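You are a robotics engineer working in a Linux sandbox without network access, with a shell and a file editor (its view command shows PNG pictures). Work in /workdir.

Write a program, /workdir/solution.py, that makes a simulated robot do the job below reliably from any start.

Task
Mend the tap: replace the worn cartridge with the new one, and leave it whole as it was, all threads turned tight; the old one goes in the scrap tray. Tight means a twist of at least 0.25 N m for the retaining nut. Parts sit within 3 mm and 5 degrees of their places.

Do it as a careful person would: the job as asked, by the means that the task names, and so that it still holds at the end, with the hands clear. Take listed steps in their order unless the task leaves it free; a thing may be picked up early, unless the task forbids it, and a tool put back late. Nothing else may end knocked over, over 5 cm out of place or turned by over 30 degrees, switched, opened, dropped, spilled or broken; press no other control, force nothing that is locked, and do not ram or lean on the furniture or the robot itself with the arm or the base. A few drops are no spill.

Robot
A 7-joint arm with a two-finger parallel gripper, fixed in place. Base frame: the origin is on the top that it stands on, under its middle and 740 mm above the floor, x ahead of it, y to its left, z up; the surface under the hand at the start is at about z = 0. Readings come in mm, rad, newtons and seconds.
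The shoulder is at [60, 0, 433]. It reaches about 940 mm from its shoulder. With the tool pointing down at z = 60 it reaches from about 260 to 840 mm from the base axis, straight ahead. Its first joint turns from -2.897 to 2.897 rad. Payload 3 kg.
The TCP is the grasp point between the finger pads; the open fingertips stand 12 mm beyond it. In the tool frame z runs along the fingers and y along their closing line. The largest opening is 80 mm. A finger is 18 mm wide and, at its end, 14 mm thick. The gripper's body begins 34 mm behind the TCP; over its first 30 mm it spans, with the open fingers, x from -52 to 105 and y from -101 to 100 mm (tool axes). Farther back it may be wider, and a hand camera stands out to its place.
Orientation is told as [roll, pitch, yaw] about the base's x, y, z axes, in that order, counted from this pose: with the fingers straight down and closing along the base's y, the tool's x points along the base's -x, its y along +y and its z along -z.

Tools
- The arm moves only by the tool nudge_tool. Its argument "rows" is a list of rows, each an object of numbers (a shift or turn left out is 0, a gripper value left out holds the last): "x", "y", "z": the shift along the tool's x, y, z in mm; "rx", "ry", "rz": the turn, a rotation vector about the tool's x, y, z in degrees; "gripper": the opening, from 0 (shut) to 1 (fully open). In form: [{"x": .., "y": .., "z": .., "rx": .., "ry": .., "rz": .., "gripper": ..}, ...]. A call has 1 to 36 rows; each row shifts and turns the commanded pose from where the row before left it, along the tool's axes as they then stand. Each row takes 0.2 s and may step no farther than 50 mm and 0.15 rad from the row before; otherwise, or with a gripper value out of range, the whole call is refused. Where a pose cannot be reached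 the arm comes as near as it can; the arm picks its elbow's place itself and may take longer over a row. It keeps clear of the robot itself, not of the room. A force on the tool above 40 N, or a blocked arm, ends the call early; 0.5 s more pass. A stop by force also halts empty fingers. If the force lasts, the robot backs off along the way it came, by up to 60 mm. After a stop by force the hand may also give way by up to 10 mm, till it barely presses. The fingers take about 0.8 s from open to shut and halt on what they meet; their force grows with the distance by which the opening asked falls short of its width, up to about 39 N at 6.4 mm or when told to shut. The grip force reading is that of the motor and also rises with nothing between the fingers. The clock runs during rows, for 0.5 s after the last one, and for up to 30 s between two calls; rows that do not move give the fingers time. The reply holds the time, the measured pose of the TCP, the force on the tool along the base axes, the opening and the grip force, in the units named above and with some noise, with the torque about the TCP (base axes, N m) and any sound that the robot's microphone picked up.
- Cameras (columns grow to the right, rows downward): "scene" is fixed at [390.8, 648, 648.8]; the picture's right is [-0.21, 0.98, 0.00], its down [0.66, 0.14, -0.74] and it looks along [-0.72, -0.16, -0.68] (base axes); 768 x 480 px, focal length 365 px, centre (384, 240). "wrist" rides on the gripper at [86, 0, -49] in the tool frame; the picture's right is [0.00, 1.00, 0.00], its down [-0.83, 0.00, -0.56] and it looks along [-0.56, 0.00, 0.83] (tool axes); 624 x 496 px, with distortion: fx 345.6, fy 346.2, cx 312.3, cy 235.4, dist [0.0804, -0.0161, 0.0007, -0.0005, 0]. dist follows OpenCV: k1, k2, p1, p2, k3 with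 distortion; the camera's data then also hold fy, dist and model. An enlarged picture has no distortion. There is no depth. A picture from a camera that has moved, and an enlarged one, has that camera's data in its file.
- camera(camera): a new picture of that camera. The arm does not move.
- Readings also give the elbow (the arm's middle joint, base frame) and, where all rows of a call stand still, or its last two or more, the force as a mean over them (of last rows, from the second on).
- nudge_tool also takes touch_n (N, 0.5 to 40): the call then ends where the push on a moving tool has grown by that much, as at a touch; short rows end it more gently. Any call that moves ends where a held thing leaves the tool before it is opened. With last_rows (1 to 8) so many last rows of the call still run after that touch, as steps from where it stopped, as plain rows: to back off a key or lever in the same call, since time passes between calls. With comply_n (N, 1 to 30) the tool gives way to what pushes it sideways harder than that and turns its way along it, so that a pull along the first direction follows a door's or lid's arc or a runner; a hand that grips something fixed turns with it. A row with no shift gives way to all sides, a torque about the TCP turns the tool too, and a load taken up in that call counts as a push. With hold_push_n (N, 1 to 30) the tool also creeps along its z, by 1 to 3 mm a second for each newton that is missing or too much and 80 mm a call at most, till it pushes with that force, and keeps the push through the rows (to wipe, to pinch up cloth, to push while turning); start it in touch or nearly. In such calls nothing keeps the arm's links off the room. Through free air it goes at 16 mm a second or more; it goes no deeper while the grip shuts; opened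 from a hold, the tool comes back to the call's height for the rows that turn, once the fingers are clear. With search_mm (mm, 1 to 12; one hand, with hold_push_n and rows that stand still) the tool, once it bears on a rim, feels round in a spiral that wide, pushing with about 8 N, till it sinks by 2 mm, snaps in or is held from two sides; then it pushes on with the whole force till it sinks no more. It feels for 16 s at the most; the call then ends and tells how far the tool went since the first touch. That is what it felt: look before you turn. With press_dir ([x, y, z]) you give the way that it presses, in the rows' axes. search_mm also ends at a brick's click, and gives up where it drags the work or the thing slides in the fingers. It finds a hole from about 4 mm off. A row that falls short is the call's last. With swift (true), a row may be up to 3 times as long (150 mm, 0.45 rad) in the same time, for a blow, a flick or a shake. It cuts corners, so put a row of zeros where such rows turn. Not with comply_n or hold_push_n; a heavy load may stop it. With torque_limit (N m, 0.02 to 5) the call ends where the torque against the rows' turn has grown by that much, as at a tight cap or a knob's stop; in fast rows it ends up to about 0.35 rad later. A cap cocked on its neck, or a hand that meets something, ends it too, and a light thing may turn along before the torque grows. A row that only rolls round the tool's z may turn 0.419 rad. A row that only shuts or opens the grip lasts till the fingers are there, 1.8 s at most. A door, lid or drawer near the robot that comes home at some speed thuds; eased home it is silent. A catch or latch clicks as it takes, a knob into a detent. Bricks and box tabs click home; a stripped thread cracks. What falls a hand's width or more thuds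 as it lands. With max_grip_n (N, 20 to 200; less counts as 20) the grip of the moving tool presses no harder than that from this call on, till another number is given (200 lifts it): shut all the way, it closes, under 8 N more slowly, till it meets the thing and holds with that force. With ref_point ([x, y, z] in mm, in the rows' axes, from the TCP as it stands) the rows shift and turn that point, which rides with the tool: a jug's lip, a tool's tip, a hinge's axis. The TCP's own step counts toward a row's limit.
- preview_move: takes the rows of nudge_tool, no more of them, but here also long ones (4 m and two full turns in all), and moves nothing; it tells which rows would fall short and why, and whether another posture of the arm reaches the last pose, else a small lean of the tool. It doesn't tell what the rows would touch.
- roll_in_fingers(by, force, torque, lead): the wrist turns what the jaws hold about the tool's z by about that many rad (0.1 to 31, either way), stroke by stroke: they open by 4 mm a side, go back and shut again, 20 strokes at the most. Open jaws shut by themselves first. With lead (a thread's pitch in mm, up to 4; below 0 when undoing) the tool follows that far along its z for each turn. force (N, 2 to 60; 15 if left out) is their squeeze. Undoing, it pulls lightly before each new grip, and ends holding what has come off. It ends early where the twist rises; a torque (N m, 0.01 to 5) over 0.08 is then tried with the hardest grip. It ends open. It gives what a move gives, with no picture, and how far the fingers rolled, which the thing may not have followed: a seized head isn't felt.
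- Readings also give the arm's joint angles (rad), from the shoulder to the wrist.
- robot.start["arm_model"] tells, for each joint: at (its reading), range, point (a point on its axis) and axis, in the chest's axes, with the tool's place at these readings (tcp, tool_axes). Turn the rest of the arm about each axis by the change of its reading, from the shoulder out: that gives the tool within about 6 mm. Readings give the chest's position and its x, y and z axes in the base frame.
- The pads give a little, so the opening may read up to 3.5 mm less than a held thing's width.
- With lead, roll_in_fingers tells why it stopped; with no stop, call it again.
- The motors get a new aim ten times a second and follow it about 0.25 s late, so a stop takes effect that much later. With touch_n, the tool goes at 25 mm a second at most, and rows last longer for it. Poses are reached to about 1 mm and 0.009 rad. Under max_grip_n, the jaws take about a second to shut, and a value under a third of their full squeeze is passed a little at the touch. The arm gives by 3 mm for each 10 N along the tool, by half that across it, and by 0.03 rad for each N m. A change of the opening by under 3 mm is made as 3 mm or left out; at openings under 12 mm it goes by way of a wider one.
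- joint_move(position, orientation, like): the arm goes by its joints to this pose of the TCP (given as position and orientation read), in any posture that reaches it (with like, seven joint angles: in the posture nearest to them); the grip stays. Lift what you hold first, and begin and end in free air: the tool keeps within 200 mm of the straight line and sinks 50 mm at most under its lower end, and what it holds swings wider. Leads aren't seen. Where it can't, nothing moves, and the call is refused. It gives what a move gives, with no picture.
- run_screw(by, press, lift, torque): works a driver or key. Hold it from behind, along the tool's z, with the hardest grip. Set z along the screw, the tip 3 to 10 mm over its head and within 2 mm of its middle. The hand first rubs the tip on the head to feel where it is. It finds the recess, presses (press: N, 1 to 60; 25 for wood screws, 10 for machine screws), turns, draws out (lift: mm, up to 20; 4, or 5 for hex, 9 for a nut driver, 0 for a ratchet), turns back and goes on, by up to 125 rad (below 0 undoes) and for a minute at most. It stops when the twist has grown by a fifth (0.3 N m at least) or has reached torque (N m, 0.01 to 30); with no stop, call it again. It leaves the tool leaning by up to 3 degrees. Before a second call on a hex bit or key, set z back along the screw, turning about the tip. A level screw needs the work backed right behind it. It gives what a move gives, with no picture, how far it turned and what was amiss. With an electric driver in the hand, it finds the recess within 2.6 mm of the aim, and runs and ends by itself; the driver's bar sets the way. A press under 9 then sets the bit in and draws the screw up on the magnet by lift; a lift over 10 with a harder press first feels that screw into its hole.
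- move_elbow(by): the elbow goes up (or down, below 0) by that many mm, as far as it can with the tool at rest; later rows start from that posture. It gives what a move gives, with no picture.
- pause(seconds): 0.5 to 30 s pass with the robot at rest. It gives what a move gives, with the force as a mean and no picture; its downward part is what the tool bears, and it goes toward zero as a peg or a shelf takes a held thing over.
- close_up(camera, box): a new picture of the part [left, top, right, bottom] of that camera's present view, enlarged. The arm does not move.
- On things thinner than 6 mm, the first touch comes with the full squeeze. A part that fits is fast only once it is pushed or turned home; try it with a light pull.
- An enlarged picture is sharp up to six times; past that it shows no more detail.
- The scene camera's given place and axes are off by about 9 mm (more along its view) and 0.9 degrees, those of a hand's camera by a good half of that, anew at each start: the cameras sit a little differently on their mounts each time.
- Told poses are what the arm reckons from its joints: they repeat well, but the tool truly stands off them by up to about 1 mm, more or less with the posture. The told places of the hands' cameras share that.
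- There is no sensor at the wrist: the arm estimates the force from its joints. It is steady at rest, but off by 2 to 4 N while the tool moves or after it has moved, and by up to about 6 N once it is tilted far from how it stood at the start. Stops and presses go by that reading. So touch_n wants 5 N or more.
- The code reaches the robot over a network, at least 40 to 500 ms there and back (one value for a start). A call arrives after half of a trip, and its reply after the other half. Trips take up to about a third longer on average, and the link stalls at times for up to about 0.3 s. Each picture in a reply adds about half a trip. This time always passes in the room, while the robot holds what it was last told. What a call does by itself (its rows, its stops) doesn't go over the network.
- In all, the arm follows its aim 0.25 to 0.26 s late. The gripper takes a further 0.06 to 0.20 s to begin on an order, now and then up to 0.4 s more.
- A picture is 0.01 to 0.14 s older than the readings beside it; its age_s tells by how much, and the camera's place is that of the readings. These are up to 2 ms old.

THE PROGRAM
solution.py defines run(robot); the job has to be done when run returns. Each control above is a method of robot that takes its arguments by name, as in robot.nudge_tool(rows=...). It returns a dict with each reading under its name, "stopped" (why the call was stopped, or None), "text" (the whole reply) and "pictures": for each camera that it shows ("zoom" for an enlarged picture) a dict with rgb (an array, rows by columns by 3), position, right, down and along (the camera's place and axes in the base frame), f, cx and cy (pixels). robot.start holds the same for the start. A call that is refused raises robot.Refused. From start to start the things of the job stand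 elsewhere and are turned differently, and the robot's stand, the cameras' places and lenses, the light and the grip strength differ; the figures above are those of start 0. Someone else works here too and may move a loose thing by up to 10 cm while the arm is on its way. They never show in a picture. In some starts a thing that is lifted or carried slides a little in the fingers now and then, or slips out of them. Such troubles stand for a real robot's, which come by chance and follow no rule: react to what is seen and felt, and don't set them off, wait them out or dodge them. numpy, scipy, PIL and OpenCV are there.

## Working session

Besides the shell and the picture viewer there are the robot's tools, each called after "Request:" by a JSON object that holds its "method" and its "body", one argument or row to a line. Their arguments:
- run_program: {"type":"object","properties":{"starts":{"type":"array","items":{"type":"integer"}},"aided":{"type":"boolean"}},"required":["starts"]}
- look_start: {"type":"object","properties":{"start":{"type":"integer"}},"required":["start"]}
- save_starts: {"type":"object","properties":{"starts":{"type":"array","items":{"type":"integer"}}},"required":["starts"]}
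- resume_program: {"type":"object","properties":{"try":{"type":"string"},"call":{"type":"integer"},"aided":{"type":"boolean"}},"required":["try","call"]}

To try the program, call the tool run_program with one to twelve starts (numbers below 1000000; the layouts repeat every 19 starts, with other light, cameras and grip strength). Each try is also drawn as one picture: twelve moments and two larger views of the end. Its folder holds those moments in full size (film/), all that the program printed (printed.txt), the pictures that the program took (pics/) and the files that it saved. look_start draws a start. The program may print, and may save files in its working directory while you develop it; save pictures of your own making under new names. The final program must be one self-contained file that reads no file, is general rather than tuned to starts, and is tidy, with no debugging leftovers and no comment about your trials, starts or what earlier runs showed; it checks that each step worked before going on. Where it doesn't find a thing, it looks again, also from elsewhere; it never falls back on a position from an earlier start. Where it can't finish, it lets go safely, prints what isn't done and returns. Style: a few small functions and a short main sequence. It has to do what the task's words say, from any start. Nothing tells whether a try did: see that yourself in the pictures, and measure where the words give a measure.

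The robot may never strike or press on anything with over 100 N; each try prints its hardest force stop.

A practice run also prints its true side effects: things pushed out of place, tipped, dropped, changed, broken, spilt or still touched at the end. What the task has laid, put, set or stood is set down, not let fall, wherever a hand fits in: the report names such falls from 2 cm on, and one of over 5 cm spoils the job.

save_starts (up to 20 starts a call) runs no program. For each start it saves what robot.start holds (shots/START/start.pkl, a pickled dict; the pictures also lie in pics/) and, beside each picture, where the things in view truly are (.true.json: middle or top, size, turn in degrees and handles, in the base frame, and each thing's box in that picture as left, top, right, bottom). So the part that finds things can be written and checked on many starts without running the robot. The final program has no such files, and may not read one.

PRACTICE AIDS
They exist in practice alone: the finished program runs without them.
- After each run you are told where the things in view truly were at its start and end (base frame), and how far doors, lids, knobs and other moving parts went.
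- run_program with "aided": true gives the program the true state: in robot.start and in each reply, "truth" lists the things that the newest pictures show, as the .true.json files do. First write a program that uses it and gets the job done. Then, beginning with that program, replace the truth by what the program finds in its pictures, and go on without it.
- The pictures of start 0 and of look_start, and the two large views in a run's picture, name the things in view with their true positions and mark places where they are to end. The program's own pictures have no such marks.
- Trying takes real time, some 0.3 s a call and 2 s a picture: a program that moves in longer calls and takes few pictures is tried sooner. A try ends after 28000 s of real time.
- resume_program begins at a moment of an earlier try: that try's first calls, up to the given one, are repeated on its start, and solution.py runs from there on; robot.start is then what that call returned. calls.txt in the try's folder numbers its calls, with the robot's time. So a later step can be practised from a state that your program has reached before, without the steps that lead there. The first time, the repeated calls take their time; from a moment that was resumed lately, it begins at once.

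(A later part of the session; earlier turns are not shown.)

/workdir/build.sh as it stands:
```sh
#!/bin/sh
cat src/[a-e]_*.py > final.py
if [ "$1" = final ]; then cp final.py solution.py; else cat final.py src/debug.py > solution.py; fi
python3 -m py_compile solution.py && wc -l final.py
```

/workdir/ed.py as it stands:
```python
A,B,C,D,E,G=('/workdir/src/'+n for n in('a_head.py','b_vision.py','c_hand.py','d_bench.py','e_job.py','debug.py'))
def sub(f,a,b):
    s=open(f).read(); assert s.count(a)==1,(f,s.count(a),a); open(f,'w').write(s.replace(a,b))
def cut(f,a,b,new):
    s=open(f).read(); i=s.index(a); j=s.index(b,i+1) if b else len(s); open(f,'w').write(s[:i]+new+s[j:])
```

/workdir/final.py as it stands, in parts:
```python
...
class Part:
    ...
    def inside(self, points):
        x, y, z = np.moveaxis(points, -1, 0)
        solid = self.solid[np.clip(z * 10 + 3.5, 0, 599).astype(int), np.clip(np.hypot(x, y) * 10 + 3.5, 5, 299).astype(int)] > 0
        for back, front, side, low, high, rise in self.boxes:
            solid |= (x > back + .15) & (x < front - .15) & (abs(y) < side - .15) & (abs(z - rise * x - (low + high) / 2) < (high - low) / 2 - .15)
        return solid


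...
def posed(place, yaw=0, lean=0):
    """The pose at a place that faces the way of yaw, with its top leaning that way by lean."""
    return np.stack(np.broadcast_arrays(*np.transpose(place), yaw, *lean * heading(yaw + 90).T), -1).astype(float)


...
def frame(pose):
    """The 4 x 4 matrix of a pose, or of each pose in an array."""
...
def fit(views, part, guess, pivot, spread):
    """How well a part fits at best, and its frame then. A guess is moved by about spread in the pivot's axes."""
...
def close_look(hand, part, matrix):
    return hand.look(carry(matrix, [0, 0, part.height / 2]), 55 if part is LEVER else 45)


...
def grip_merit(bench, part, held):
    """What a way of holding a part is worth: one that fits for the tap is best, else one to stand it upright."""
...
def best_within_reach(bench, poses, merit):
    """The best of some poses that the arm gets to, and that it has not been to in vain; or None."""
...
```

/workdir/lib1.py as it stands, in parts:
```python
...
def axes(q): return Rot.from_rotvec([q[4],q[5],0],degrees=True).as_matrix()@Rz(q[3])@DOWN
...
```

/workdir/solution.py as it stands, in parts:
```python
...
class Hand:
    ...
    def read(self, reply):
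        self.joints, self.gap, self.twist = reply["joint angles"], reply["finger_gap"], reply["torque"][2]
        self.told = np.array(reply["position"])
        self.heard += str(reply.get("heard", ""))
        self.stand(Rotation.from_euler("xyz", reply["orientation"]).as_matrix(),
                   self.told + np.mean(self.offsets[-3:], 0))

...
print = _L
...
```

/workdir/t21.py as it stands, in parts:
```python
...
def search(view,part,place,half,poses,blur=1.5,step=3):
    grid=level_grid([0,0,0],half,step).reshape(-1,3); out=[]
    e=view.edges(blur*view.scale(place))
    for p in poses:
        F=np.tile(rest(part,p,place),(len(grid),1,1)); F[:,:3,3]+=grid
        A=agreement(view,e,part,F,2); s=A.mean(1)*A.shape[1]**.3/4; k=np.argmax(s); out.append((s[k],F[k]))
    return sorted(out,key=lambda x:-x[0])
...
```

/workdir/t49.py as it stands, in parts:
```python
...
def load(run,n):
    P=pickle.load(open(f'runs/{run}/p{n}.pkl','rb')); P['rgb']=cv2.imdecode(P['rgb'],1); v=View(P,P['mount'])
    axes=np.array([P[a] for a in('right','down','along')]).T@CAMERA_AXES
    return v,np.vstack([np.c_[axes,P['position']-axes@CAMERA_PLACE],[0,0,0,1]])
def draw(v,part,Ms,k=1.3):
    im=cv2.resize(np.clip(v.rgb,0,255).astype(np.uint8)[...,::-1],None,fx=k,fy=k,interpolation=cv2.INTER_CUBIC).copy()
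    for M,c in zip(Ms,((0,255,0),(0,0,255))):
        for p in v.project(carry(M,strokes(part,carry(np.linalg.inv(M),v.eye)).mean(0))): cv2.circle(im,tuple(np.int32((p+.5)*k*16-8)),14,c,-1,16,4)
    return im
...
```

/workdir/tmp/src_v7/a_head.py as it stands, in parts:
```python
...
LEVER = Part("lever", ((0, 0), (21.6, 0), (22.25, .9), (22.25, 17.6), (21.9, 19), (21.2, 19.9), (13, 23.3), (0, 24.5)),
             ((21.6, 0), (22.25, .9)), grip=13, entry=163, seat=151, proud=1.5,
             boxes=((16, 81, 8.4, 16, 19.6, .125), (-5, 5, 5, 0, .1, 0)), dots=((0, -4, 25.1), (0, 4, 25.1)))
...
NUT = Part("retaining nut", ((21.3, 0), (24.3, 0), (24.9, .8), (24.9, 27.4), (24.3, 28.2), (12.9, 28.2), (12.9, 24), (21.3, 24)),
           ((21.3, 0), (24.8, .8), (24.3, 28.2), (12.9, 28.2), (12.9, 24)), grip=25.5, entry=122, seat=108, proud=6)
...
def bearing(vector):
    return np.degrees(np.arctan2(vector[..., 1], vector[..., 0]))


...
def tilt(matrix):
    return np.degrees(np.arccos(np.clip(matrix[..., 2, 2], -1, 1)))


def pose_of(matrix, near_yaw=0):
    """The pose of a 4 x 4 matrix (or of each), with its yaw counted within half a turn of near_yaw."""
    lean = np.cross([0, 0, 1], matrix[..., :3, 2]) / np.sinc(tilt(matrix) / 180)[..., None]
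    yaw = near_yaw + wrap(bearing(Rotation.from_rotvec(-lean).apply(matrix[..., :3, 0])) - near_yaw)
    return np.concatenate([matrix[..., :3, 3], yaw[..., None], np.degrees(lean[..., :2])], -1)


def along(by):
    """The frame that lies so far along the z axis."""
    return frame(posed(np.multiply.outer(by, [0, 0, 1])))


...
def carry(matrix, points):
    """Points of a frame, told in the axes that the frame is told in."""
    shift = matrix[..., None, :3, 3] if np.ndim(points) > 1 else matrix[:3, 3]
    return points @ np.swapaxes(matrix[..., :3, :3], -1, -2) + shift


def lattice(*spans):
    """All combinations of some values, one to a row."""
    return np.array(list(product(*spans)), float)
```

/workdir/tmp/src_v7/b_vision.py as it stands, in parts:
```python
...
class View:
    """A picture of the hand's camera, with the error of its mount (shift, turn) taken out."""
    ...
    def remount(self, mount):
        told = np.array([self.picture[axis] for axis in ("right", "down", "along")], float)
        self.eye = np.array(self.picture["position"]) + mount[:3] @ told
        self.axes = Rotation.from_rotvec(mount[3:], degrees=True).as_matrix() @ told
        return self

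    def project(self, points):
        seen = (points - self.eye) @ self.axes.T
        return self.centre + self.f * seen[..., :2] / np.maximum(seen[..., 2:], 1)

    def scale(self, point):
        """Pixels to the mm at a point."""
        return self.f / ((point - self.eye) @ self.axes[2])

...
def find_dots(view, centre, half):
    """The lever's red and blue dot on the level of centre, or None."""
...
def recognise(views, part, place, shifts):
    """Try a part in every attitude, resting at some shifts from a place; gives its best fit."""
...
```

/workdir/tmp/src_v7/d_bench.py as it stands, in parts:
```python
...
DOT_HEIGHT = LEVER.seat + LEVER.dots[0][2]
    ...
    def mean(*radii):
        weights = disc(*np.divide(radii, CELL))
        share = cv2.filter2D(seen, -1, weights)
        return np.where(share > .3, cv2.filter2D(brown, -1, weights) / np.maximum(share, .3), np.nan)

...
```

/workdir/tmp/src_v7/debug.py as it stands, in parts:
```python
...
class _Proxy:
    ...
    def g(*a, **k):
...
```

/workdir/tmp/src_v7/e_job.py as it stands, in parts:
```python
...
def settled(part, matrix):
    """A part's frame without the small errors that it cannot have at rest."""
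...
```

View /workdir/tmp/a.png

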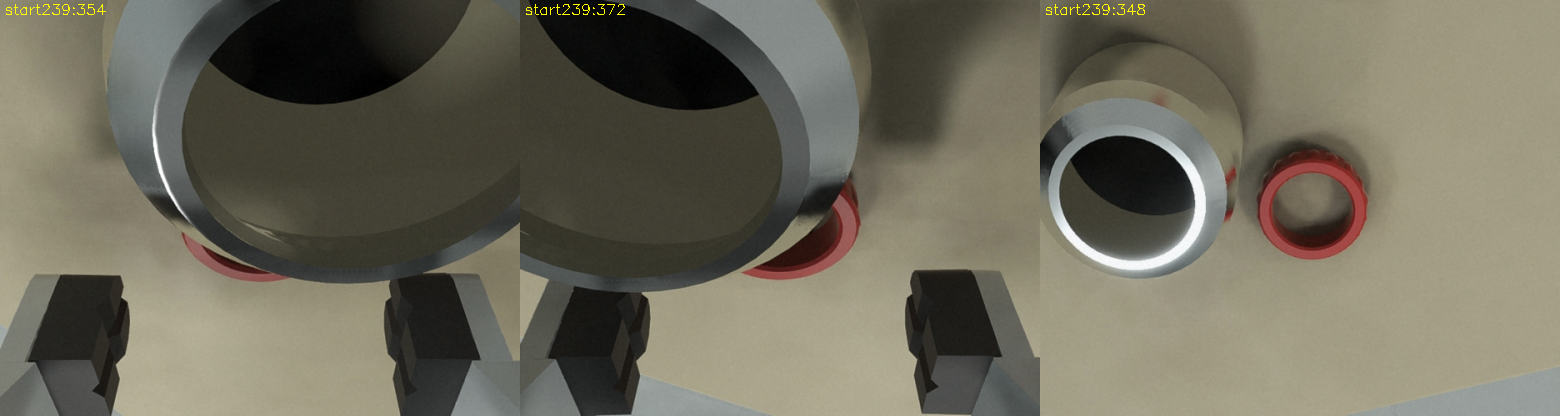

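```bash
cd /workdir && ./build.sh final && (python3 -m pyflakes solution.py 2>&1 | head) ; python3 - <<'E'
import ast,re,collections
s=open('/workdir/solution.py').read(); t=ast.parse(s)
names=[n.name for n in ast.walk(t) if isinstance(n,(ast.FunctionDef,ast.ClassDef))]+[x.id for n in t.body if isinstance(n,ast.Assign) for tg in n.targets for x in ast.walk(tg) if isinstance(x,ast.Name)]+[a.asname or a.name for n in t.body if isinstance(n,(ast.Import,ast.ImportFrom)) for a in n.names]
print('used once:',[n for n in names if len(re.findall(r'\b%s\b'%n,s))<2])
print('longest',sorted(((n.end_lineno-n.lineno+1,n.name) for n in ast.walk(t) if isinstance(n,ast.FunctionDef)),reverse=True)[:6])
print('max line',max(map(len,s.splitlines())),sum(len(l)>130 for l in s.splitlines()))
print([l for l in s.splitlines() if re.search(r'open\(|pickle|truth|print\(|start \d|trial|debug',l)])
E
grep -n -B3 -A1 "^# -----" solution.py | head -60
```

```text
1362 final.py
python3.13: No module named pyflakes
used once: ['run', '__post_init__']
longest [(28, 'insert'), (23, 'calibrate'), (22, 'set_down'), (19, 'choose_spot'), (18, 'recover'), (18, 'fit')]
max line 147 4
['            print(f"Trying again, as {trouble}.")', '        print(f"Stopped, as {trouble}. Not done:", ", ".join(f"{step.__name__} the {part.name}" for step, part in steps))']
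80-    """A step did not work."""
81-
82-
83:# ---------------------------------------------------------------- geometry
84-
--
147-def lattice(*spans):
148-    """All combinations of some values, one to a row."""
149-    return np.array(list(product(*spans)), float)
150:# ---------------------------------------------------------------- pictures
151-
--
244-                     for colour, cell in zip(colours, cells)])
245-
246-
247:# ---------------------------------------------------------------- fitting a part's edges to a picture
248-
--
359-    return max(quarters, key=lambda turned: sum(evidence(view, turned) for view in views))
360-
361-
362:# ---------------------------------------------------------------- the arm
363-
--
620-        self.fingers(self.gap + 16)
621-
622-
623:# ---------------------------------------------------------------- finding the things on the table
624-
--
829-        return FLOOR_PLAN[usable][np.argsort(-merit[usable] - 15 * read_off(self.bare, way).mean(0))]
830-
831-
832:# ---------------------------------------------------------------- locating parts
833-
--
942-    return (abs(middle) < [60, 40, 36]).all()
943-
944-
945:# ---------------------------------------------------------------- choosing grips and places
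946-
--
1067-    return choice
1068-
1069-
1070:# ---------------------------------------------------------------- taking and putting down
1071-
--
1193-    set_down(bench, part, bench.free_spots(part), tolerance)
1194-
1195-
1196:# ---------------------------------------------------------------- working on the tap
1197-
--
1289-    return "snap" in hand.heard
1290-
1291-
1292:# ---------------------------------------------------------------- the job
1293-
```

```bash
cd /workdir && printf '\n\n' | cat - src/b_vision.py > tmp/b && mv tmp/b src/b_vision.py && awk 'length>130{print FILENAME": "$0}' src/[a-e]_*.py
```

```text
src/a_head.py:             solid |= (x > back + .15) & (x < front - .15) & (abs(y) < side - .15) & (abs(z - rise * x - (low + high) / 2) < (high - low) / 2 - .15)
src/a_head.py:             ((26.2, 0), (28.1, 0), (27.9, 33), (25.8, 40.4), (20.5, 44.9), (17.7, 44.9)), grip=28.5, entry=136, seat=104, proud=1.5)
src/e_job.py:     return best_within_reach(bench, poses, merit + [grip_merit(bench, part, np.linalg.inv(frame(pose)) @ matrix) for pose in poses])
src/e_job.py:     score, seen = fit([close_look(hand, part, matrix)], part, matrix, frame(posed(matrix[:3, 3])), [3, 3, 0, 4 * part.keyed, 0, 0])
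```

```bash
cd /workdir && python3 - <<'E'
from ed import *
sub(A,'''            solid |= (x > back + .15) & (x < front - .15) & (abs(y) < side - .15) & (abs(z - rise * x - (low + high) / 2) < (high - low) / 2 - .15)''',
'''            solid |= np.min([x - back, front - x, side - abs(y), z - rise * x - low, high - z + rise * x], 0) > .15''')
sub(A,'''(17.7, 44.9)), grip=28.5, entry=136''','''(17.7, 44.9)),
            grip=28.5, entry=136''')
sub(E,'''    return best_within_reach(bench, poses, merit + [grip_merit(bench, part, np.linalg.inv(frame(pose)) @ matrix) for pose in poses])''',
'''    worth = [grip_merit(bench, part, np.linalg.inv(frame(pose)) @ matrix) for pose in poses]
    return best_within_reach(bench, poses, merit + worth)''')
sub(E,'''    score, seen = fit([close_look(hand, part, matrix)], part, matrix, frame(posed(matrix[:3, 3])), [3, 3, 0, 4 * part.keyed, 0, 0])''',
'''    view = close_look(hand, part, matrix)
    score, seen = fit([view], part, matrix, frame(posed(matrix[:3, 3])), [3, 3, 0, 4 * part.keyed, 0, 0])''')
E
cp final.py tmp/old_final.py; ./build.sh final; python3 - <<'E'
import sys; sys.path[:0]=['/workdir','/workdir/tmp']
import numpy as np, final as a, old_final as b
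p=np.random.default_rng(0).uniform([-30,-30,-5],[90,30,80],(400000,3))
print([(int((x.inside(p)!=y.inside(p)).sum()),int(x.inside(p).sum())) for x,y in zip(a.PARTS,b.PARTS)])
E
cp solution.py tmp/final_v3.py
```

```text
1367 final.py
[(0, 23564), (0, 9571), (0, 1539), (0, 11072), (0, 29557), (0, 29557)]
```

Request:
{"method": "run_program", "body": {
  "starts": [300,301,302,303,304,305,306,307,308,309,310,311]
}}

```text
start 300: the program ran to its end; ended at 646 s after 388 calls; force stops 0; side effects: none; picture: runs/048_start300/film.png
truly, at the start (base frame, mm): new cartridge middle [48.0, 361.0, 37.0], turned -103.0 degrees; cover dome middle [301.0, 604.0, 126.0], turned -135.0 degrees; mixer lever middle [280.0, 625.0, 167.0], turned -135.0 degrees; scrap tray top [197.0, 444.0, 4.0], turned 145.0 degrees; scrap tray middle [197.0, 444.0, 14.0], turned 145.0 degrees
truly, at the end (base frame, mm): cover dome middle [301.0, 604.0, 126.0], turned -136.0 degrees; mixer lever middle [280.0, 625.0, 167.0], turned -135.0 degrees; worn cartridge middle [197.0, 446.0, 41.0], turned 156.0 degrees; scrap tray top [197.0, 444.0, 4.0], turned 145.0 degrees; scrap tray middle [197.0, 444.0, 14.0], turned 145.0 degrees; tap leaflet middle [479.0, 269.0, 133.0], turned -139.0 degrees

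start 301: the program ran to its end; ended at 608 s after 396 calls; force stops 1, the hardest at 40 N; side effects: none; picture: runs/048_start301/film.png
truly, at the start (base frame, mm): new cartridge middle [812.0, -105.0, 37.0], turned -30.0 degrees; cover dome middle [410.0, -114.0, 126.0], turned 0.0 degrees; mixer lever middle [410.0, -144.0, 167.0], turned 0.0 degrees; scrap tray top [621.0, -20.0, 4.0], turned -154.0 degrees
truly, at the end (base frame, mm): cover dome middle [410.0, -114.0, 126.0], turned 0.0 degrees; mixer lever middle [410.0, -144.0, 167.0], turned 0.0 degrees; worn cartridge middle [622.0, -19.0, 41.0], turned 78.0 degrees; scrap tray top [621.0, -20.0, 4.0], turned -154.0 degrees; scrap tray middle [621.0, -20.0, 14.0], turned -154.0 degrees

start 302: the program ran to its end; ended at 905 s after 533 calls; force stops 0; side effects: none; picture: runs/048_start302/film.png
truly, at the start (base frame, mm): new cartridge middle [270.0, 493.0, 37.0], turned -136.0 degrees; cover dome middle [214.0, 360.0, 126.0], turned 90.0 degrees; mixer lever middle [244.0, 360.0, 167.0], turned 90.0 degrees; scrap tray top [116.0, 509.0, 4.0], turned 76.0 degrees
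truly, at the end (base frame, mm): cover dome middle [214.0, 360.0, 126.0], turned 95.0 degrees; mixer lever middle [244.0, 360.0, 167.0], turned 90.0 degrees; worn cartridge middle [116.0, 513.0, 41.0], turned 128.0 degrees; scrap tray top [116.0, 509.0, 4.0], turned 76.0 degrees; scrap tray middle [116.0, 509.0, 14.0], turned 76.0 degrees; tap leaflet middle [-128.0, 434.0, 133.0], turned 90.0 degrees
Trying again, as a part slipped out of the fingers.
Trying again, as the retaining nut has been moved.
Trying again, as the retaining nut has been moved.
Trying again, as the retaining nut does not lie right in the fingers.
Trying again, as the retaining nut has been moved.

start 303: the program ran to its end; ended at 873 s after 419 calls; force stops 0; side effects: none; picture: runs/048_start303/film.png
truly, at the start (base frame, mm): new cartridge middle [237.0, 260.0, 37.0], turned -41.0 degrees; cover dome middle [372.0, 533.0, 126.0], turned -135.0 degrees; mixer lever middle [351.0, 554.0, 167.0], turned -135.0 degrees; scrap tray top [373.0, 360.0, 4.0], turned -79.0 degrees; scrap tray middle [373.0, 360.0, 14.0], turned -79.0 degrees
truly, at the end (base frame, mm): cover dome middle [372.0, 533.0, 126.0], turned -135.0 degrees; mixer lever middle [351.0, 554.0, 167.0], turned -135.0 degrees; worn cartridge middle [374.0, 362.0, 41.0], turned 120.0 degrees; scrap tray top [373.0, 360.0, 4.0], turned -79.0 degrees; scrap tray middle [373.0, 360.0, 14.0], turned -79.0 degrees
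Trying again, as the retaining nut has been moved.

start 304: the program ran to its end; ended at 697 s after 435 calls; force stops 0; side effects: none; picture: runs/048_start304/film.png
truly, at the start (base frame, mm): new cartridge middle [-4.0, 545.0, 37.0], turned 126.0 degrees; cover dome middle [114.0, 360.0, 126.0], turned 90.0 degrees; mixer lever middle [144.0, 360.0, 167.0], turned 90.0 degrees; scrap tray top [80.0, 736.0, 4.0], turned -31.0 degrees
truly, at the end (base frame, mm): cover dome middle [114.0, 360.0, 126.0], turned 86.0 degrees; mixer lever middle [144.0, 360.0, 167.0], turned 90.0 degrees; worn cartridge middle [75.0, 727.0, 41.0], turned 25.0 degrees; scrap tray top [80.0, 736.0, 4.0], turned -31.0 degrees
Trying again, as the dome has been moved.

start 305: the program ran to its end; ended at 755 s after 432 calls; force stops 1, the hardest at 40 N; side effects: none; picture: runs/048_start305/film.png
truly, at the start (base frame, mm): new cartridge middle [629.0, 501.0, 37.0], turned -31.0 degrees; cover dome middle [406.0, 174.0, 126.0], turned 45.0 degrees; mixer lever middle [427.0, 153.0, 167.0], turned 45.0 degrees; scrap tray top [585.0, 315.0, 4.0], turned -98.0 degrees; scrap tray middle [585.0, 315.0, 14.0], turned -98.0 degrees
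truly, at the end (base frame, mm): cover dome middle [406.0, 174.0, 126.0], turned 45.0 degrees; mixer lever middle [427.0, 152.0, 167.0], turned 43.0 degrees; worn cartridge middle [583.0, 314.0, 41.0], turned -26.0 degrees; scrap tray top [585.0, 315.0, 4.0], turned -98.0 degrees; tap leaflet middle [199.0, 409.0, 133.0], turned 28.0 degrees; scrap tray middle [585.0, 315.0, 14.0], turned -98.0 degrees
Trying again, as the retaining nut has been moved.

start 306: the program ran to its end; ended at 620 s after 393 calls; force stops 1, the hardest at 40 N; side effects: none; picture: runs/048_start306/film.png
truly, at the start (base frame, mm): new cartridge middle [668.0, -182.0, 37.0], turned -41.0 degrees; cover dome middle [360.0, -264.0, 126.0], turned 0.0 degrees; mixer lever middle [360.0, -294.0, 167.0], turned 0.0 degrees; scrap tray top [529.0, -261.0, 4.0], turned -114.0 degrees
truly, at the end (base frame, mm): cover dome middle [360.0, -264.0, 126.0], turned 0.0 degrees; mixer lever middle [360.0, -294.0, 167.0], turned 1.0 degrees; worn cartridge middle [530.0, -261.0, 41.0], turned -34.0 degrees; scrap tray top [529.0, -261.0, 4.0], turned -114.0 degrees; scrap tray middle [529.0, -261.0, 14.0], turned -114.0 degrees; tap leaflet middle [471.0, 104.0, 133.0], turned 2.0 degrees

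start 307: the program ran to its end; ended at 725 s after 429 calls; force stops 0; side effects: none; picture: runs/048_start307/film.png
truly, at the start (base frame, mm): new cartridge middle [280.0, 224.0, 37.0], turned -50.0 degrees; cover dome middle [443.0, 462.0, 126.0], turned -135.0 degrees; mixer lever middle [421.0, 484.0, 167.0], turned -135.0 degrees; scrap tray top [436.0, 302.0, 4.0], turned -154.0 degrees; tap leaflet middle [512.0, 46.0, 133.0], turned -143.0 degrees; scrap tray middle [436.0, 302.0, 14.0], turned -154.0 degrees
truly, at the end (base frame, mm): cover dome middle [443.0, 462.0, 126.0], turned -135.0 degrees; mixer lever middle [421.0, 484.0, 167.0], turned -135.0 degrees; worn cartridge middle [436.0, 305.0, 41.0], turned -125.0 degrees; scrap tray top [436.0, 302.0, 4.0], turned -154.0 degrees; scrap tray middle [436.0, 302.0, 14.0], turned -154.0 degrees
Trying again, as the retaining nut has been moved.

start 308: the program ran to its end; ended at 733 s after 454 calls; force stops 1, the hardest at 40 N; side effects: none; picture: runs/048_start308/film.png
truly, at the start (base frame, mm): new cartridge middle [685.0, -54.0, 37.0], turned 170.0 degrees; cover dome middle [410.0, -164.0, 126.0], turned 0.0 degrees; mixer lever middle [410.0, -194.0, 167.0], turned 0.0 degrees; scrap tray top [535.0, -66.0, 4.0], turned 123.0 degrees; scrap tray middle [535.0, -66.0, 14.0], turned 123.0 degrees; tap leaflet middle [520.0, 184.0, 133.0], turned 4.0 degrees
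truly, at the end (base frame, mm): cover dome middle [410.0, -164.0, 126.0], turned 0.0 degrees; mixer lever middle [410.0, -194.0, 166.0], turned 0.0 degrees; worn cartridge middle [534.0, -69.0, 41.0], turned -5.0 degrees; scrap tray top [535.0, -66.0, 4.0], turned 123.0 degrees; scrap tray middle [535.0, -66.0, 14.0], turned 123.0 degrees; tap leaflet middle [520.0, 184.0, 133.0], turned 4.0 degrees
Trying again, as a part slipped out of the fingers.
Trying again, as the lever has been moved.

start 309: the program ran to its end; ended at 628 s after 383 calls; force stops 0; side effects: none; picture: runs/048_start309/film.png
truly, at the start (base frame, mm): new cartridge middle [663.0, -261.0, 37.0], turned -60.0 degrees; cover dome middle [410.0, -214.0, 126.0], turned 0.0 degrees; mixer lever middle [410.0, -244.0, 167.0], turned 0.0 degrees; scrap tray top [604.0, -131.0, 4.0], turned -18.0 degrees; tap leaflet middle [540.0, 125.0, 133.0], turned -4.0 degrees; scrap tray middle [604.0, -131.0, 14.0], turned -18.0 degrees
truly, at the end (base frame, mm): cover dome middle [410.0, -214.0, 126.0], turned 0.0 degrees; mixer lever middle [410.0, -244.0, 167.0], turned 0.0 degrees; worn cartridge middle [606.0, -132.0, 41.0], turned 46.0 degrees; scrap tray top [604.0, -131.0, 4.0], turned -18.0 degrees; scrap tray middle [604.0, -131.0, 14.0], turned -18.0 degrees; tap leaflet middle [540.0, 125.0, 133.0], turned -4.0 degrees

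start 310: the program ran to its end; ended at 714 s after 451 calls; force stops 1, the hardest at 40 N; side effects: none; picture: runs/048_start310/film.png
truly, at the start (base frame, mm): new cartridge middle [347.0, 372.0, 37.0], turned 140.0 degrees; cover dome middle [335.0, 174.0, 126.0], turned 45.0 degrees; mixer lever middle [356.0, 153.0, 167.0], turned 45.0 degrees; scrap tray top [469.0, 302.0, 4.0], turned -158.0 degrees; scrap tray middle [469.0, 302.0, 14.0], turned -158.0 degrees
truly, at the end (base frame, mm): cover dome middle [335.0, 174.0, 126.0], turned 45.0 degrees; mixer lever middle [357.0, 153.0, 167.0], turned 45.0 degrees; worn cartridge middle [470.0, 300.0, 41.0], turned -5.0 degrees; scrap tray top [469.0, 302.0, 4.0], turned -158.0 degrees; scrap tray middle [469.0, 302.0, 14.0], turned -158.0 degrees; tap leaflet middle [167.0, 477.0, 133.0], turned 52.0 degrees
Trying again, as a part slipped out of the fingers.

start 311: the program ran to its end; ended at 922 s after 453 calls; force stops 0; side effects: none; picture: runs/048_start311/film.png
truly, at the start (base frame, mm): new cartridge middle [288.0, 201.0, 37.0], turned -16.0 degrees; cover dome middle [370.0, 139.0, 126.0], turned 45.0 degrees; mixer lever middle [392.0, 117.0, 167.0], turned 45.0 degrees; scrap tray top [450.0, 287.0, 4.0], turned -35.0 degrees; tap leaflet middle [339.0, 488.0, 133.0], turned 46.0 degrees; scrap tray middle [450.0, 287.0, 14.0], turned -35.0 degrees
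truly, at the end (base frame, mm): cover dome middle [370.0, 139.0, 126.0], turned 45.0 degrees; mixer lever middle [392.0, 118.0, 166.0], turned 47.0 degrees; worn cartridge middle [451.0, 287.0, 41.0], turned 20.0 degrees; scrap tray top [450.0, 287.0, 4.0], turned -35.0 degrees; scrap tray middle [450.0, 287.0, 14.0], turned -35.0 degrees; tap leaflet middle [339.0, 488.0, 133.0], turned 46.0 degrees
Trying again, as the lever has been moved.
```

```bash
cd /workdir; grep -o "^ *[0-9.]* .*#[0-9]* pic.*" runs/046_start112/log.txt | grep -o "^ *[0-9.]*\|dome \[[^|]*\|ring \[[^|]*" | tr '\n' ' ' | sed 's/  */ /g' | grep -o "[0-9.]* \(dome\|ring\) \[[^]]*\] y[-0-9]* t[0-9]*" ; grep -n "grasp(dome\|grasp(ring\|measure(dome\|do(dome\|do(ring" runs/046_start112/log.txt | cut -c1-170; ls runs/048_start302 runs/048_start302/film
```

```text
2.2 dome [214.0, 360.0, 126.0] y90 t0
60.1 ring [214.0, 360.0, 140.0] y90 t0
90.8 dome [214.0, 360.0, 203.0] y90 t0
95.8 dome [70.0, 376.0, 202.0] y-157 t1
121.0 ring [214.0, 360.0, 184.0] y90 t0
179.0 dome [71.0, 376.0, 22.0] y-150 t0
126.2 ring [324.0, 602.0, 185.0] y111 t0
126.2 ring [324.0, 601.0, 185.0] y111 t0
252.7 ring [326.0, 601.0, 5.0] y111 t0
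489.3 ring [326.0, 601.0, 184.0] y111 t0
492.2 ring [215.0, 361.0, 185.0] y103 t1
494.8 ring [214.0, 360.0, 162.0] y103 t0
501.1 ring [214.0, 361.0, 161.0] y103 t1
507.6 ring [214.0, 360.0, 161.0] y103 t1
517.9 ring [214.0, 360.0, 140.0] y103 t0
540.7 dome [71.0, 376.0, 203.0] y-150 t0
545.9 dome [214.0, 362.0, 203.0] y97 t1
548.9 dome [213.0, 361.0, 170.0] y97 t1
569.8 dome [214.0, 360.0, 126.0] y97 t0
112:  76.9  > do(dome)
118:  83.0    > grasp(dome, M[213.68 359.55 104.     0.04   0.     0.  ], [213.68 359.55 132.5  111.86  -0.    -0.  ])
128:  90.8    < measure(dome) = True M[   0.7    -0.06  -29.07 -111.86   -0.3    -0.97]
138:  95.8    < measure(dome) = True M[   0.74   -0.1   -29.07 -111.86   -0.33   -1.04]
556: 522.0  > do(dome)
567: 532.9    > grasp(dome, M[ 70.82 375.95   0.   113.04   0.     0.  ], [  70.82  375.95   28.5  -136.96    0.      0.  ])
578: 540.7    < measure(dome) = True M[   0.32    0.13  -27.88 -109.73    0.12   -0.84]
584: 545.9    < measure(dome) = True M[   0.25    0.15  -27.95 -109.73    0.11   -0.71]
590: 548.9    < measure(dome) = True M[   0.24    0.16  -27.95 -109.73    0.11   -0.68]
runs/048_start302:
calls.txt
film
film.png
pics
printed.txt
solution.py

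runs/048_start302/film:
00_0s.png
01_38s.png
02_66s.png
03_103s.png
04_147s.png
05_208s.png
06_272s.png
07_386s.png
08_547s.png
09_717s.png
10_796s.png
11_905s.png
```

View /workdir/runs/048_start302/film.png

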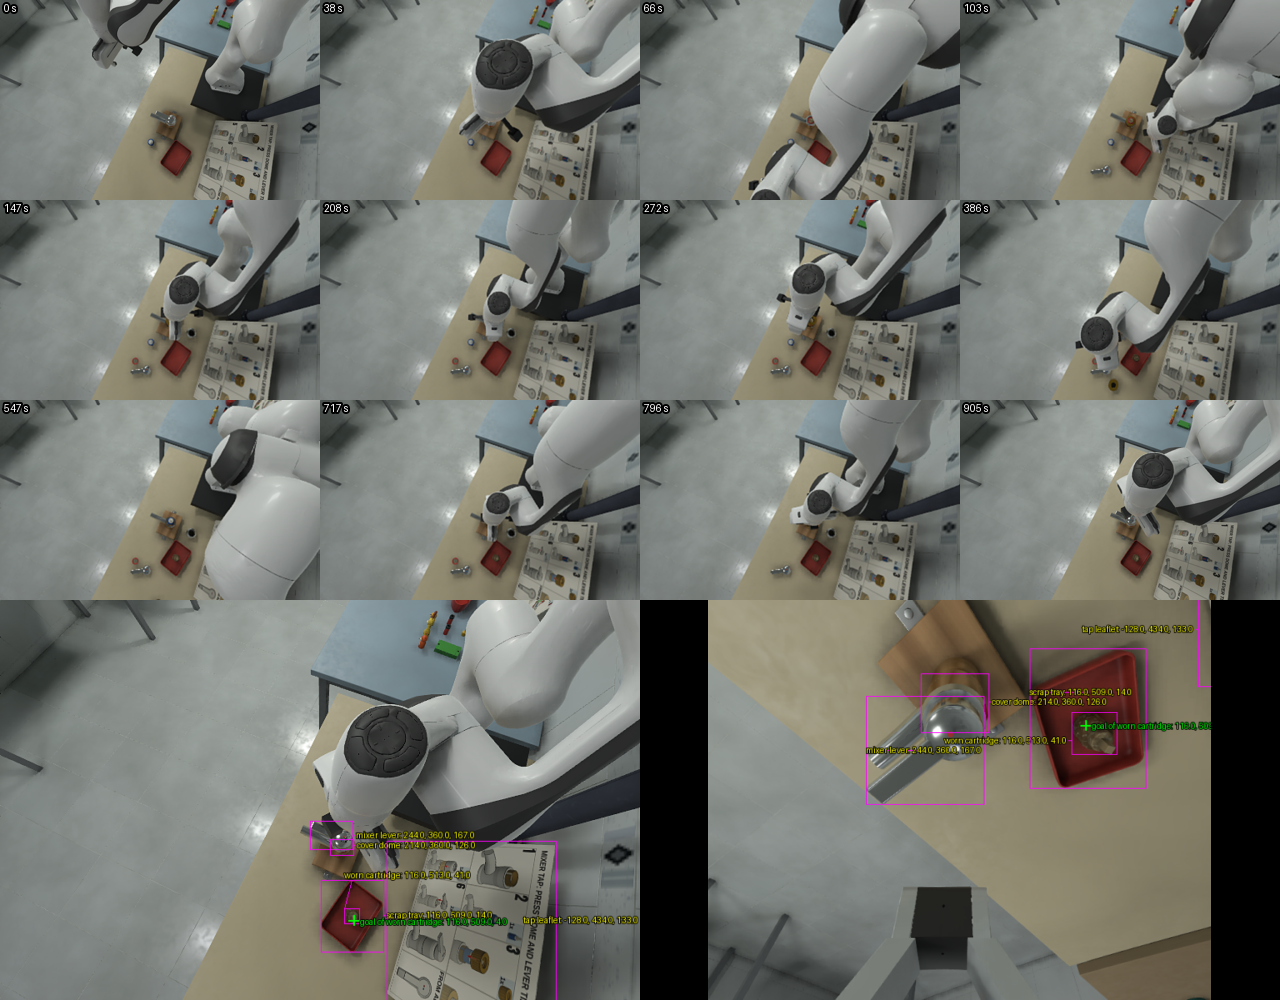

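```bash
cd /workdir && ls runs/048_start302/pics | grep png | tr '\n' ' ' | cut -c1-2500; echo; sed -n '1,3p' runs/048_start302/calls.txt | cut -c1-200; grep -n "close_up" runs/048_start302/calls.txt | cut -d: -f2- | awk '{printf "%s@%s ", $1, $2}' | cut -c1-2500
```

```text
000_scene.png 000_wrist.png 002_zoom.png 003_zoom.png 006_zoom.png 007_zoom.png 009_zoom.png 010_zoom.png 011_zoom.png 014_zoom.png 016_zoom.png 018_zoom.png 021_zoom.png 023_zoom.png 026_zoom.png 028_zoom.png 030_zoom.png 033_zoom.png 037_zoom.png 040_zoom.png 043_zoom.png 045_zoom.png 056_zoom.png 064_zoom.png 065_zoom.png 084_zoom.png 089_zoom.png 090_zoom.png 109_zoom.png 116_zoom.png 117_zoom.png 190_zoom.png 191_zoom.png 195_zoom.png 196_zoom.png 198_zoom.png 199_zoom.png 205_zoom.png 212_zoom.png 218_zoom.png 219_zoom.png 239_zoom.png 240_zoom.png 243_zoom.png 244_zoom.png 253_zoom.png 255_zoom.png 256_zoom.png 258_zoom.png 259_zoom.png 262_zoom.png 263_zoom.png 269_zoom.png 275_zoom.png 277_zoom.png 280_zoom.png 288_zoom.png 290_zoom.png 296_zoom.png 301_zoom.png 302_zoom.png 304_zoom.png 305_zoom.png 307_zoom.png 308_zoom.png 311_zoom.png 314_zoom.png 317_zoom.png 319_zoom.png 322_zoom.png 323_zoom.png 325_zoom.png 326_zoom.png 330_zoom.png 331_zoom.png 337_zoom.png 343_zoom.png 344_zoom.png 346_zoom.png 347_zoom.png 351_zoom.png 352_zoom.png 359_zoom.png 365_zoom.png 367_zoom.png 371_zoom.png 372_zoom.png 383_zoom.png 384_zoom.png 386_zoom.png 387_zoom.png 390_zoom.png 391_zoom.png 398_zoom.png 403_zoom.png 404_zoom.png 406_zoom.png 407_zoom.png 409_zoom.png 410_zoom.png 416_zoom.png 422_zoom.png 424_zoom.png 427_zoom.png 488_zoom.png 491_zoom.png 497_zoom.png 503_zoom.png 506_zoom.png 509_zoom.png 517_zoom.png 519_zoom.png 524_zoom.png 530_zoom.png 533_zoom.png 536_zoom.png 549_zoom.png 552_zoom.png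 558_zoom.png 564_zoom.png 566_zoom.png 569_zoom.png 582_zoom.png 585_zoom.png 

1 2.4 s nudge_tool
2 2.5 s close_up
3 2.7 s close_up
2@2.5 3@2.7 5@6.2 6@6.4 8@9.6 9@9.8 10@10.0 12@12.7 14@14.2 16@17.6 18@19.0 20@21.0 22@24.3 24@26.4 26@27.8 28@29.6 31@38.5 34@43.1 36@46.4 38@49.5 47@61.7 54@66.3 55@66.5 70@93.2 74@97.1 75@97.3 90@122.4 96@128.4 97@128.7 160@242.1 161@242.3 164@246.4 165@246.7 167@249.5 168@249.7 173@281.2 179@288.6 185@297.3 186@297.5 204@329.9 205@330.1 208@332.6 209@332.9 217@347.4 219@349.7 220@349.9 222@352.7 223@352.9 225@360.9 226@361.1 231@388.1 237@396.7 239@402.2 242@406.7 249@419.3 251@423.5 256@430.9 261@438.5 262@438.8 264@441.6 265@441.8 267@449.8 268@449.9 270@461.6 273@466.1 276@470.7 278@474.1 281@478.8 282@479.0 284@481.8 285@482.0 288@490.8 289@491.0 295@510.0 300@518.3 301@518.5 303@521.3 304@521.5 308@531.7 309@531.9 315@549.5 321@557.4 323@559.0 327@565.1 328@565.3 338@582.2 339@582.4 341@585.4 342@585.6 345@594.5 346@594.7 352@612.1 357@621.2 358@621.4 360@624.2 361@624.4 363@632.0 364@632.2 369@652.2 375@660.2 377@663.5 380@667.1 438@767.0 441@772.1 447@780.5 453@787.5 456@791.8 459@794.4 466@804.9 468@809.1 473@815.5 479@824.2 482@828.5 485@831.6 497@853.7 500@858.9 506@866.7 512@874.8 514@878.1 517@880.5 529@898.4 532@903.4 
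```

```bash
cd /workdir && python3 - <<'E'
import cv2,numpy as np
ns=[253,256,269,296,302,305,308,323,326,331,337,344,352,359,365,367,372,384,387,391,398,404,410,416]
ims=[]
for n in ns:
    im=cv2.resize(cv2.imread(f'runs/048_start302/pics/{n:03d}_zoom.png'),(260,207),interpolation=cv2.INTER_AREA); cv2.putText(im,str(n),(3,14),0,.5,(0,255,255)); ims.append(im)
cv2.imwrite('tmp/a.png',np.vstack([np.hstack(ims[i:i+6]) for i in range(0,24,6)]))
E
```

```text
(no output)
```

View /workdir/tmp/a.png

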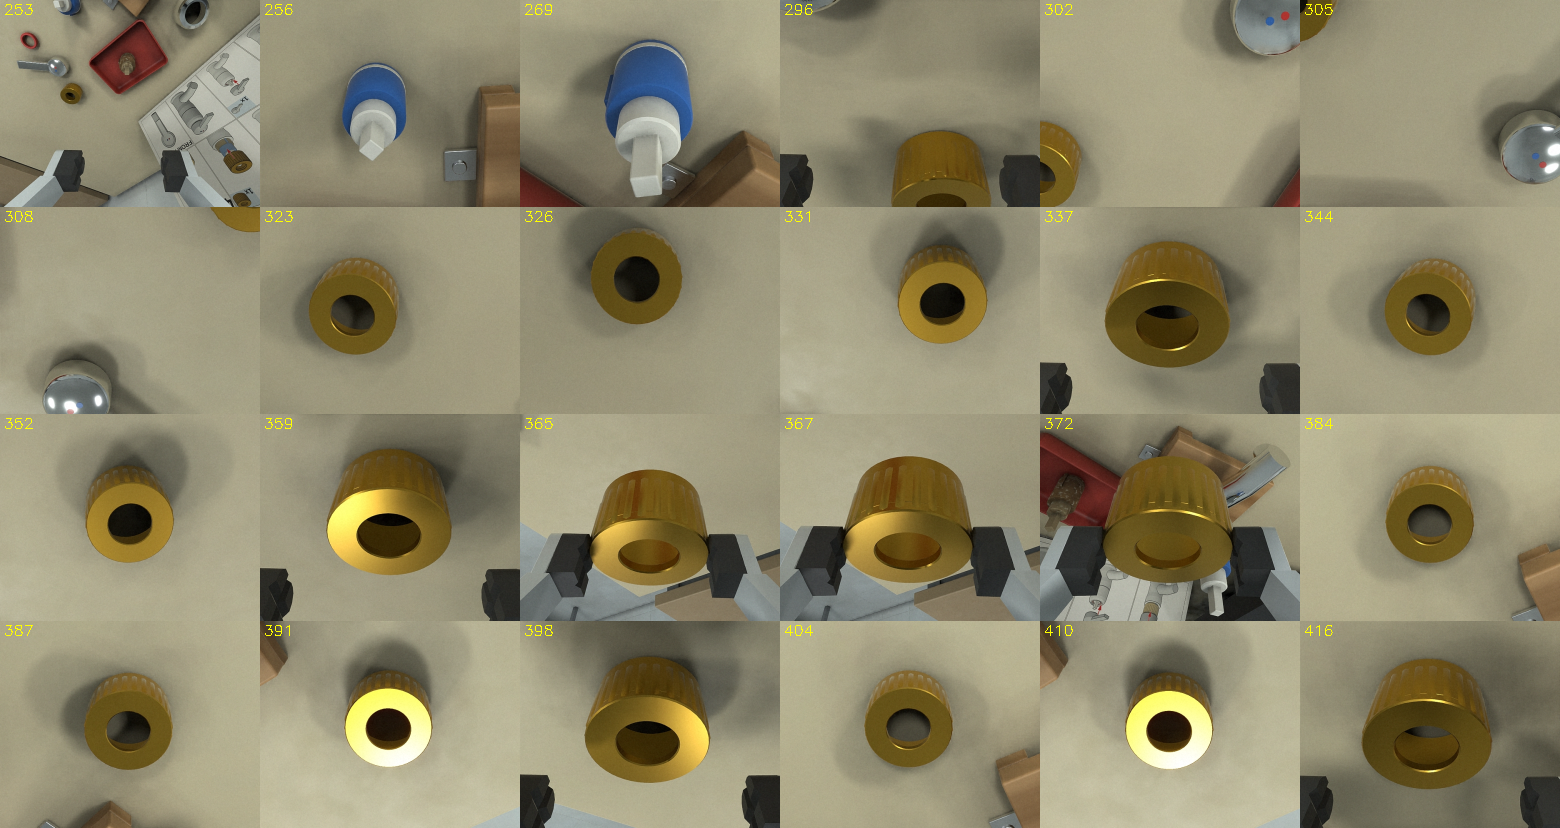

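```bash
cd /workdir && export OMP_NUM_THREADS=1 && cat runs/048_start302/pics/323_zoom.json | head -c 700; echo; cat > t58.py <<'E'
import json,sys
from t49 import *
np.set_printoptions(precision=2,suppress=True,linewidth=200)
def pic(run,n):
    P=json.load(open(f'runs/{run}/pics/{n:03d}_zoom.json')); P['rgb']=cv2.imread(f'runs/{run}/pics/{n:03d}_zoom.png')[...,::-1]; return P
def mount_of(run,ns,top):
    S=[]; top=np.r_[top,DOT_HEIGHT]
    for n in ns:
        v=View(pic(run,n),np.zeros(6)); d=find_dots(v,top,28)
        if d is not None: S.append((v,v.project(d))); top,sp=d.mean(0),bearing(d[1]-d[0])-90
    def misses(g):
        dots=carry(frame(posed([*g[6:8],LEVER.seat],g[8])),np.array(LEVER.dots))
        return np.ravel([(v.remount(g[:6]).project(dots)-s)/v.scale(top) for v,s in S])
    return least_squares(misses,np.r_[np.zeros(6),top[:2],sp],loss='soft_l1',f_scale=.3).x
def centre(v,z=20):
    r=v.axes[2]+((np.array(v.rgb.shape[1::-1])/2-v.centre)/v.f)@v.axes[:2]; return v.eye+r*(z-v.eye[2])/r[2]
if __name__=='__main__':
    run='048_start302'; g=mount_of(run,(14,16,18,21,23,26,28,30,33),[214,360]); print(g); m=g[:6]
    for ns,k in (((323,326,331),337),((344,347,352),359),((384,387,391),398),((404,407,410),416)):
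        V=[View(pic(run,n),m) for n in ns]; place=centre(V[1])*[1,1,0]; span=range(-30,31,3)
        s,M=recognise(V,NUT,place,lattice(span,span,(1,9,31))); M2=settled(NUT,M)
        print(ns,s,pose_of(M),tilt(M),fit([View(pic(run,k),m)],NUT,M2,frame(posed(M2[:3,3])),[3,3,0,0,0,0])[0])
        U=frame(posed(np.r_[carry(M,np.array([0,0,14]))[:2],0])); s,U=fit(V,NUT,U,U@along(14),[3,3,3,0,9,9]); print('   upright',s,pose_of(U))
E
python3 t58.py
```

```text
{"position": [239.8, 742.7, 285.9], "right": [0.2601, -0.9632, -0.068], "down": [-0.8003, -0.2544, 0.5429], "along": [-0.5402, -0.0868, -0.8371], "f": 1192.0, "cx": 329.8, "cy": 445.3, "age_s": 0.095}
[  5.28   0.26   2.01   0.47   0.29   0.19 214.45 360.98  -0.26]
(323, 326, 331) 3.631615965484986 [114.58 749.15   2.41   0.    -0.17  -0.23] 0.286052141075185 1.3016969115547965
   upright 3.622160650080245 [114.25 749.55   2.45   0.     0.76   0.42]
(344, 347, 352) 3.44316124419324 [114.63 749.17   2.73   0.     0.25   0.12] 0.2760167807343531 1.6933907836862105
   upright 3.442903524011123 [114.63 749.18   2.73   0.     0.25   0.12]
(384, 387, 391) 3.582887407173619 [324.76 465.38   2.05   0.     0.22   0.94] 0.962286818030254 1.424087526379285
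   upright 3.5822274705166723 [324.76 465.37   2.05   0.     0.19   0.93]
(404, 407, 410) 3.523635520406465 [ 325.19  465.53    1.91 -117.4     0.74    0.26] 0.7813835300250583 3.612357707906306
   upright 3.5215200240573257 [324.89 465.25   1.83   0.     0.17   0.88]
```

```bash
cd /workdir && export OMP_NUM_THREADS=1 && cat > t59.py <<'E'
from t58 import *
run='048_start302'; m=mount_of(run,(14,16,18,21,23,26,28,30,33),[214,360])[:6]; ims=[]
for p,k in (([114.58,749.15],337),([114.63,749.17],359),([324.76,465.38],398),([325.19,465.53],416)):
    v=View(pic(run,k),m); M=frame(posed([*p,0])); o=[]
    for sp in ([3,3,0,0,0,0],[3,3,1,0,0,0],[3,3,2,0,0,0],[1,1,0,0,0,0]):
        s,F=fit([v],NUT,M,M,sp); o.append(F); print(k,sp[:3],'%.2f'%s,pose_of(F)[:3]-[*p,0],end=' | ')
    print(); ims.append(draw(v,NUT,[o[0],o[2]],1)[60:440,110:520])
cv2.imwrite('tmp/a.png',np.hstack(ims))
E
python3 t59.py
```

```text
337 [3, 3, 0] 3.48 [ 0.24 -0.64  0.  ] | 337 [3, 3, 1] 3.48 [ 0.23 -0.31 -0.34] | 337 [3, 3, 2] 3.48 [ 0.23 -0.31 -0.34] | 337 [1, 1, 0] 3.48 [ 0.24 -0.64  0.  ] | 
359 [3, 3, 0] 3.88 [0.05 0.27 0.  ] | 359 [3, 3, 1] 3.88 [0.02 0.23 0.05] | 359 [3, 3, 2] 3.88 [0.02 0.23 0.05] | 359 [1, 1, 0] 3.88 [0.05 0.27 0.  ] | 
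398 [3, 3, 0] 3.85 [ 0.57 -0.32  0.  ] | 398 [3, 3, 1] 3.86 [ 0.48 -0.37  0.11] | 398 [3, 3, 2] 3.86 [ 0.48 -0.37  0.11] | 398 [1, 1, 0] 3.85 [ 0.57 -0.32  0.  ] | 
416 [3, 3, 0] 3.49 [ 0.44 -0.51  0.  ] | 416 [3, 3, 1] 3.55 [ 0.56 -0.68  0.21] | 416 [3, 3, 2] 3.55 [ 0.56 -0.68  0.21] | 416 [1, 1, 0] 3.49 [ 0.44 -0.51  0.  ] | 
```

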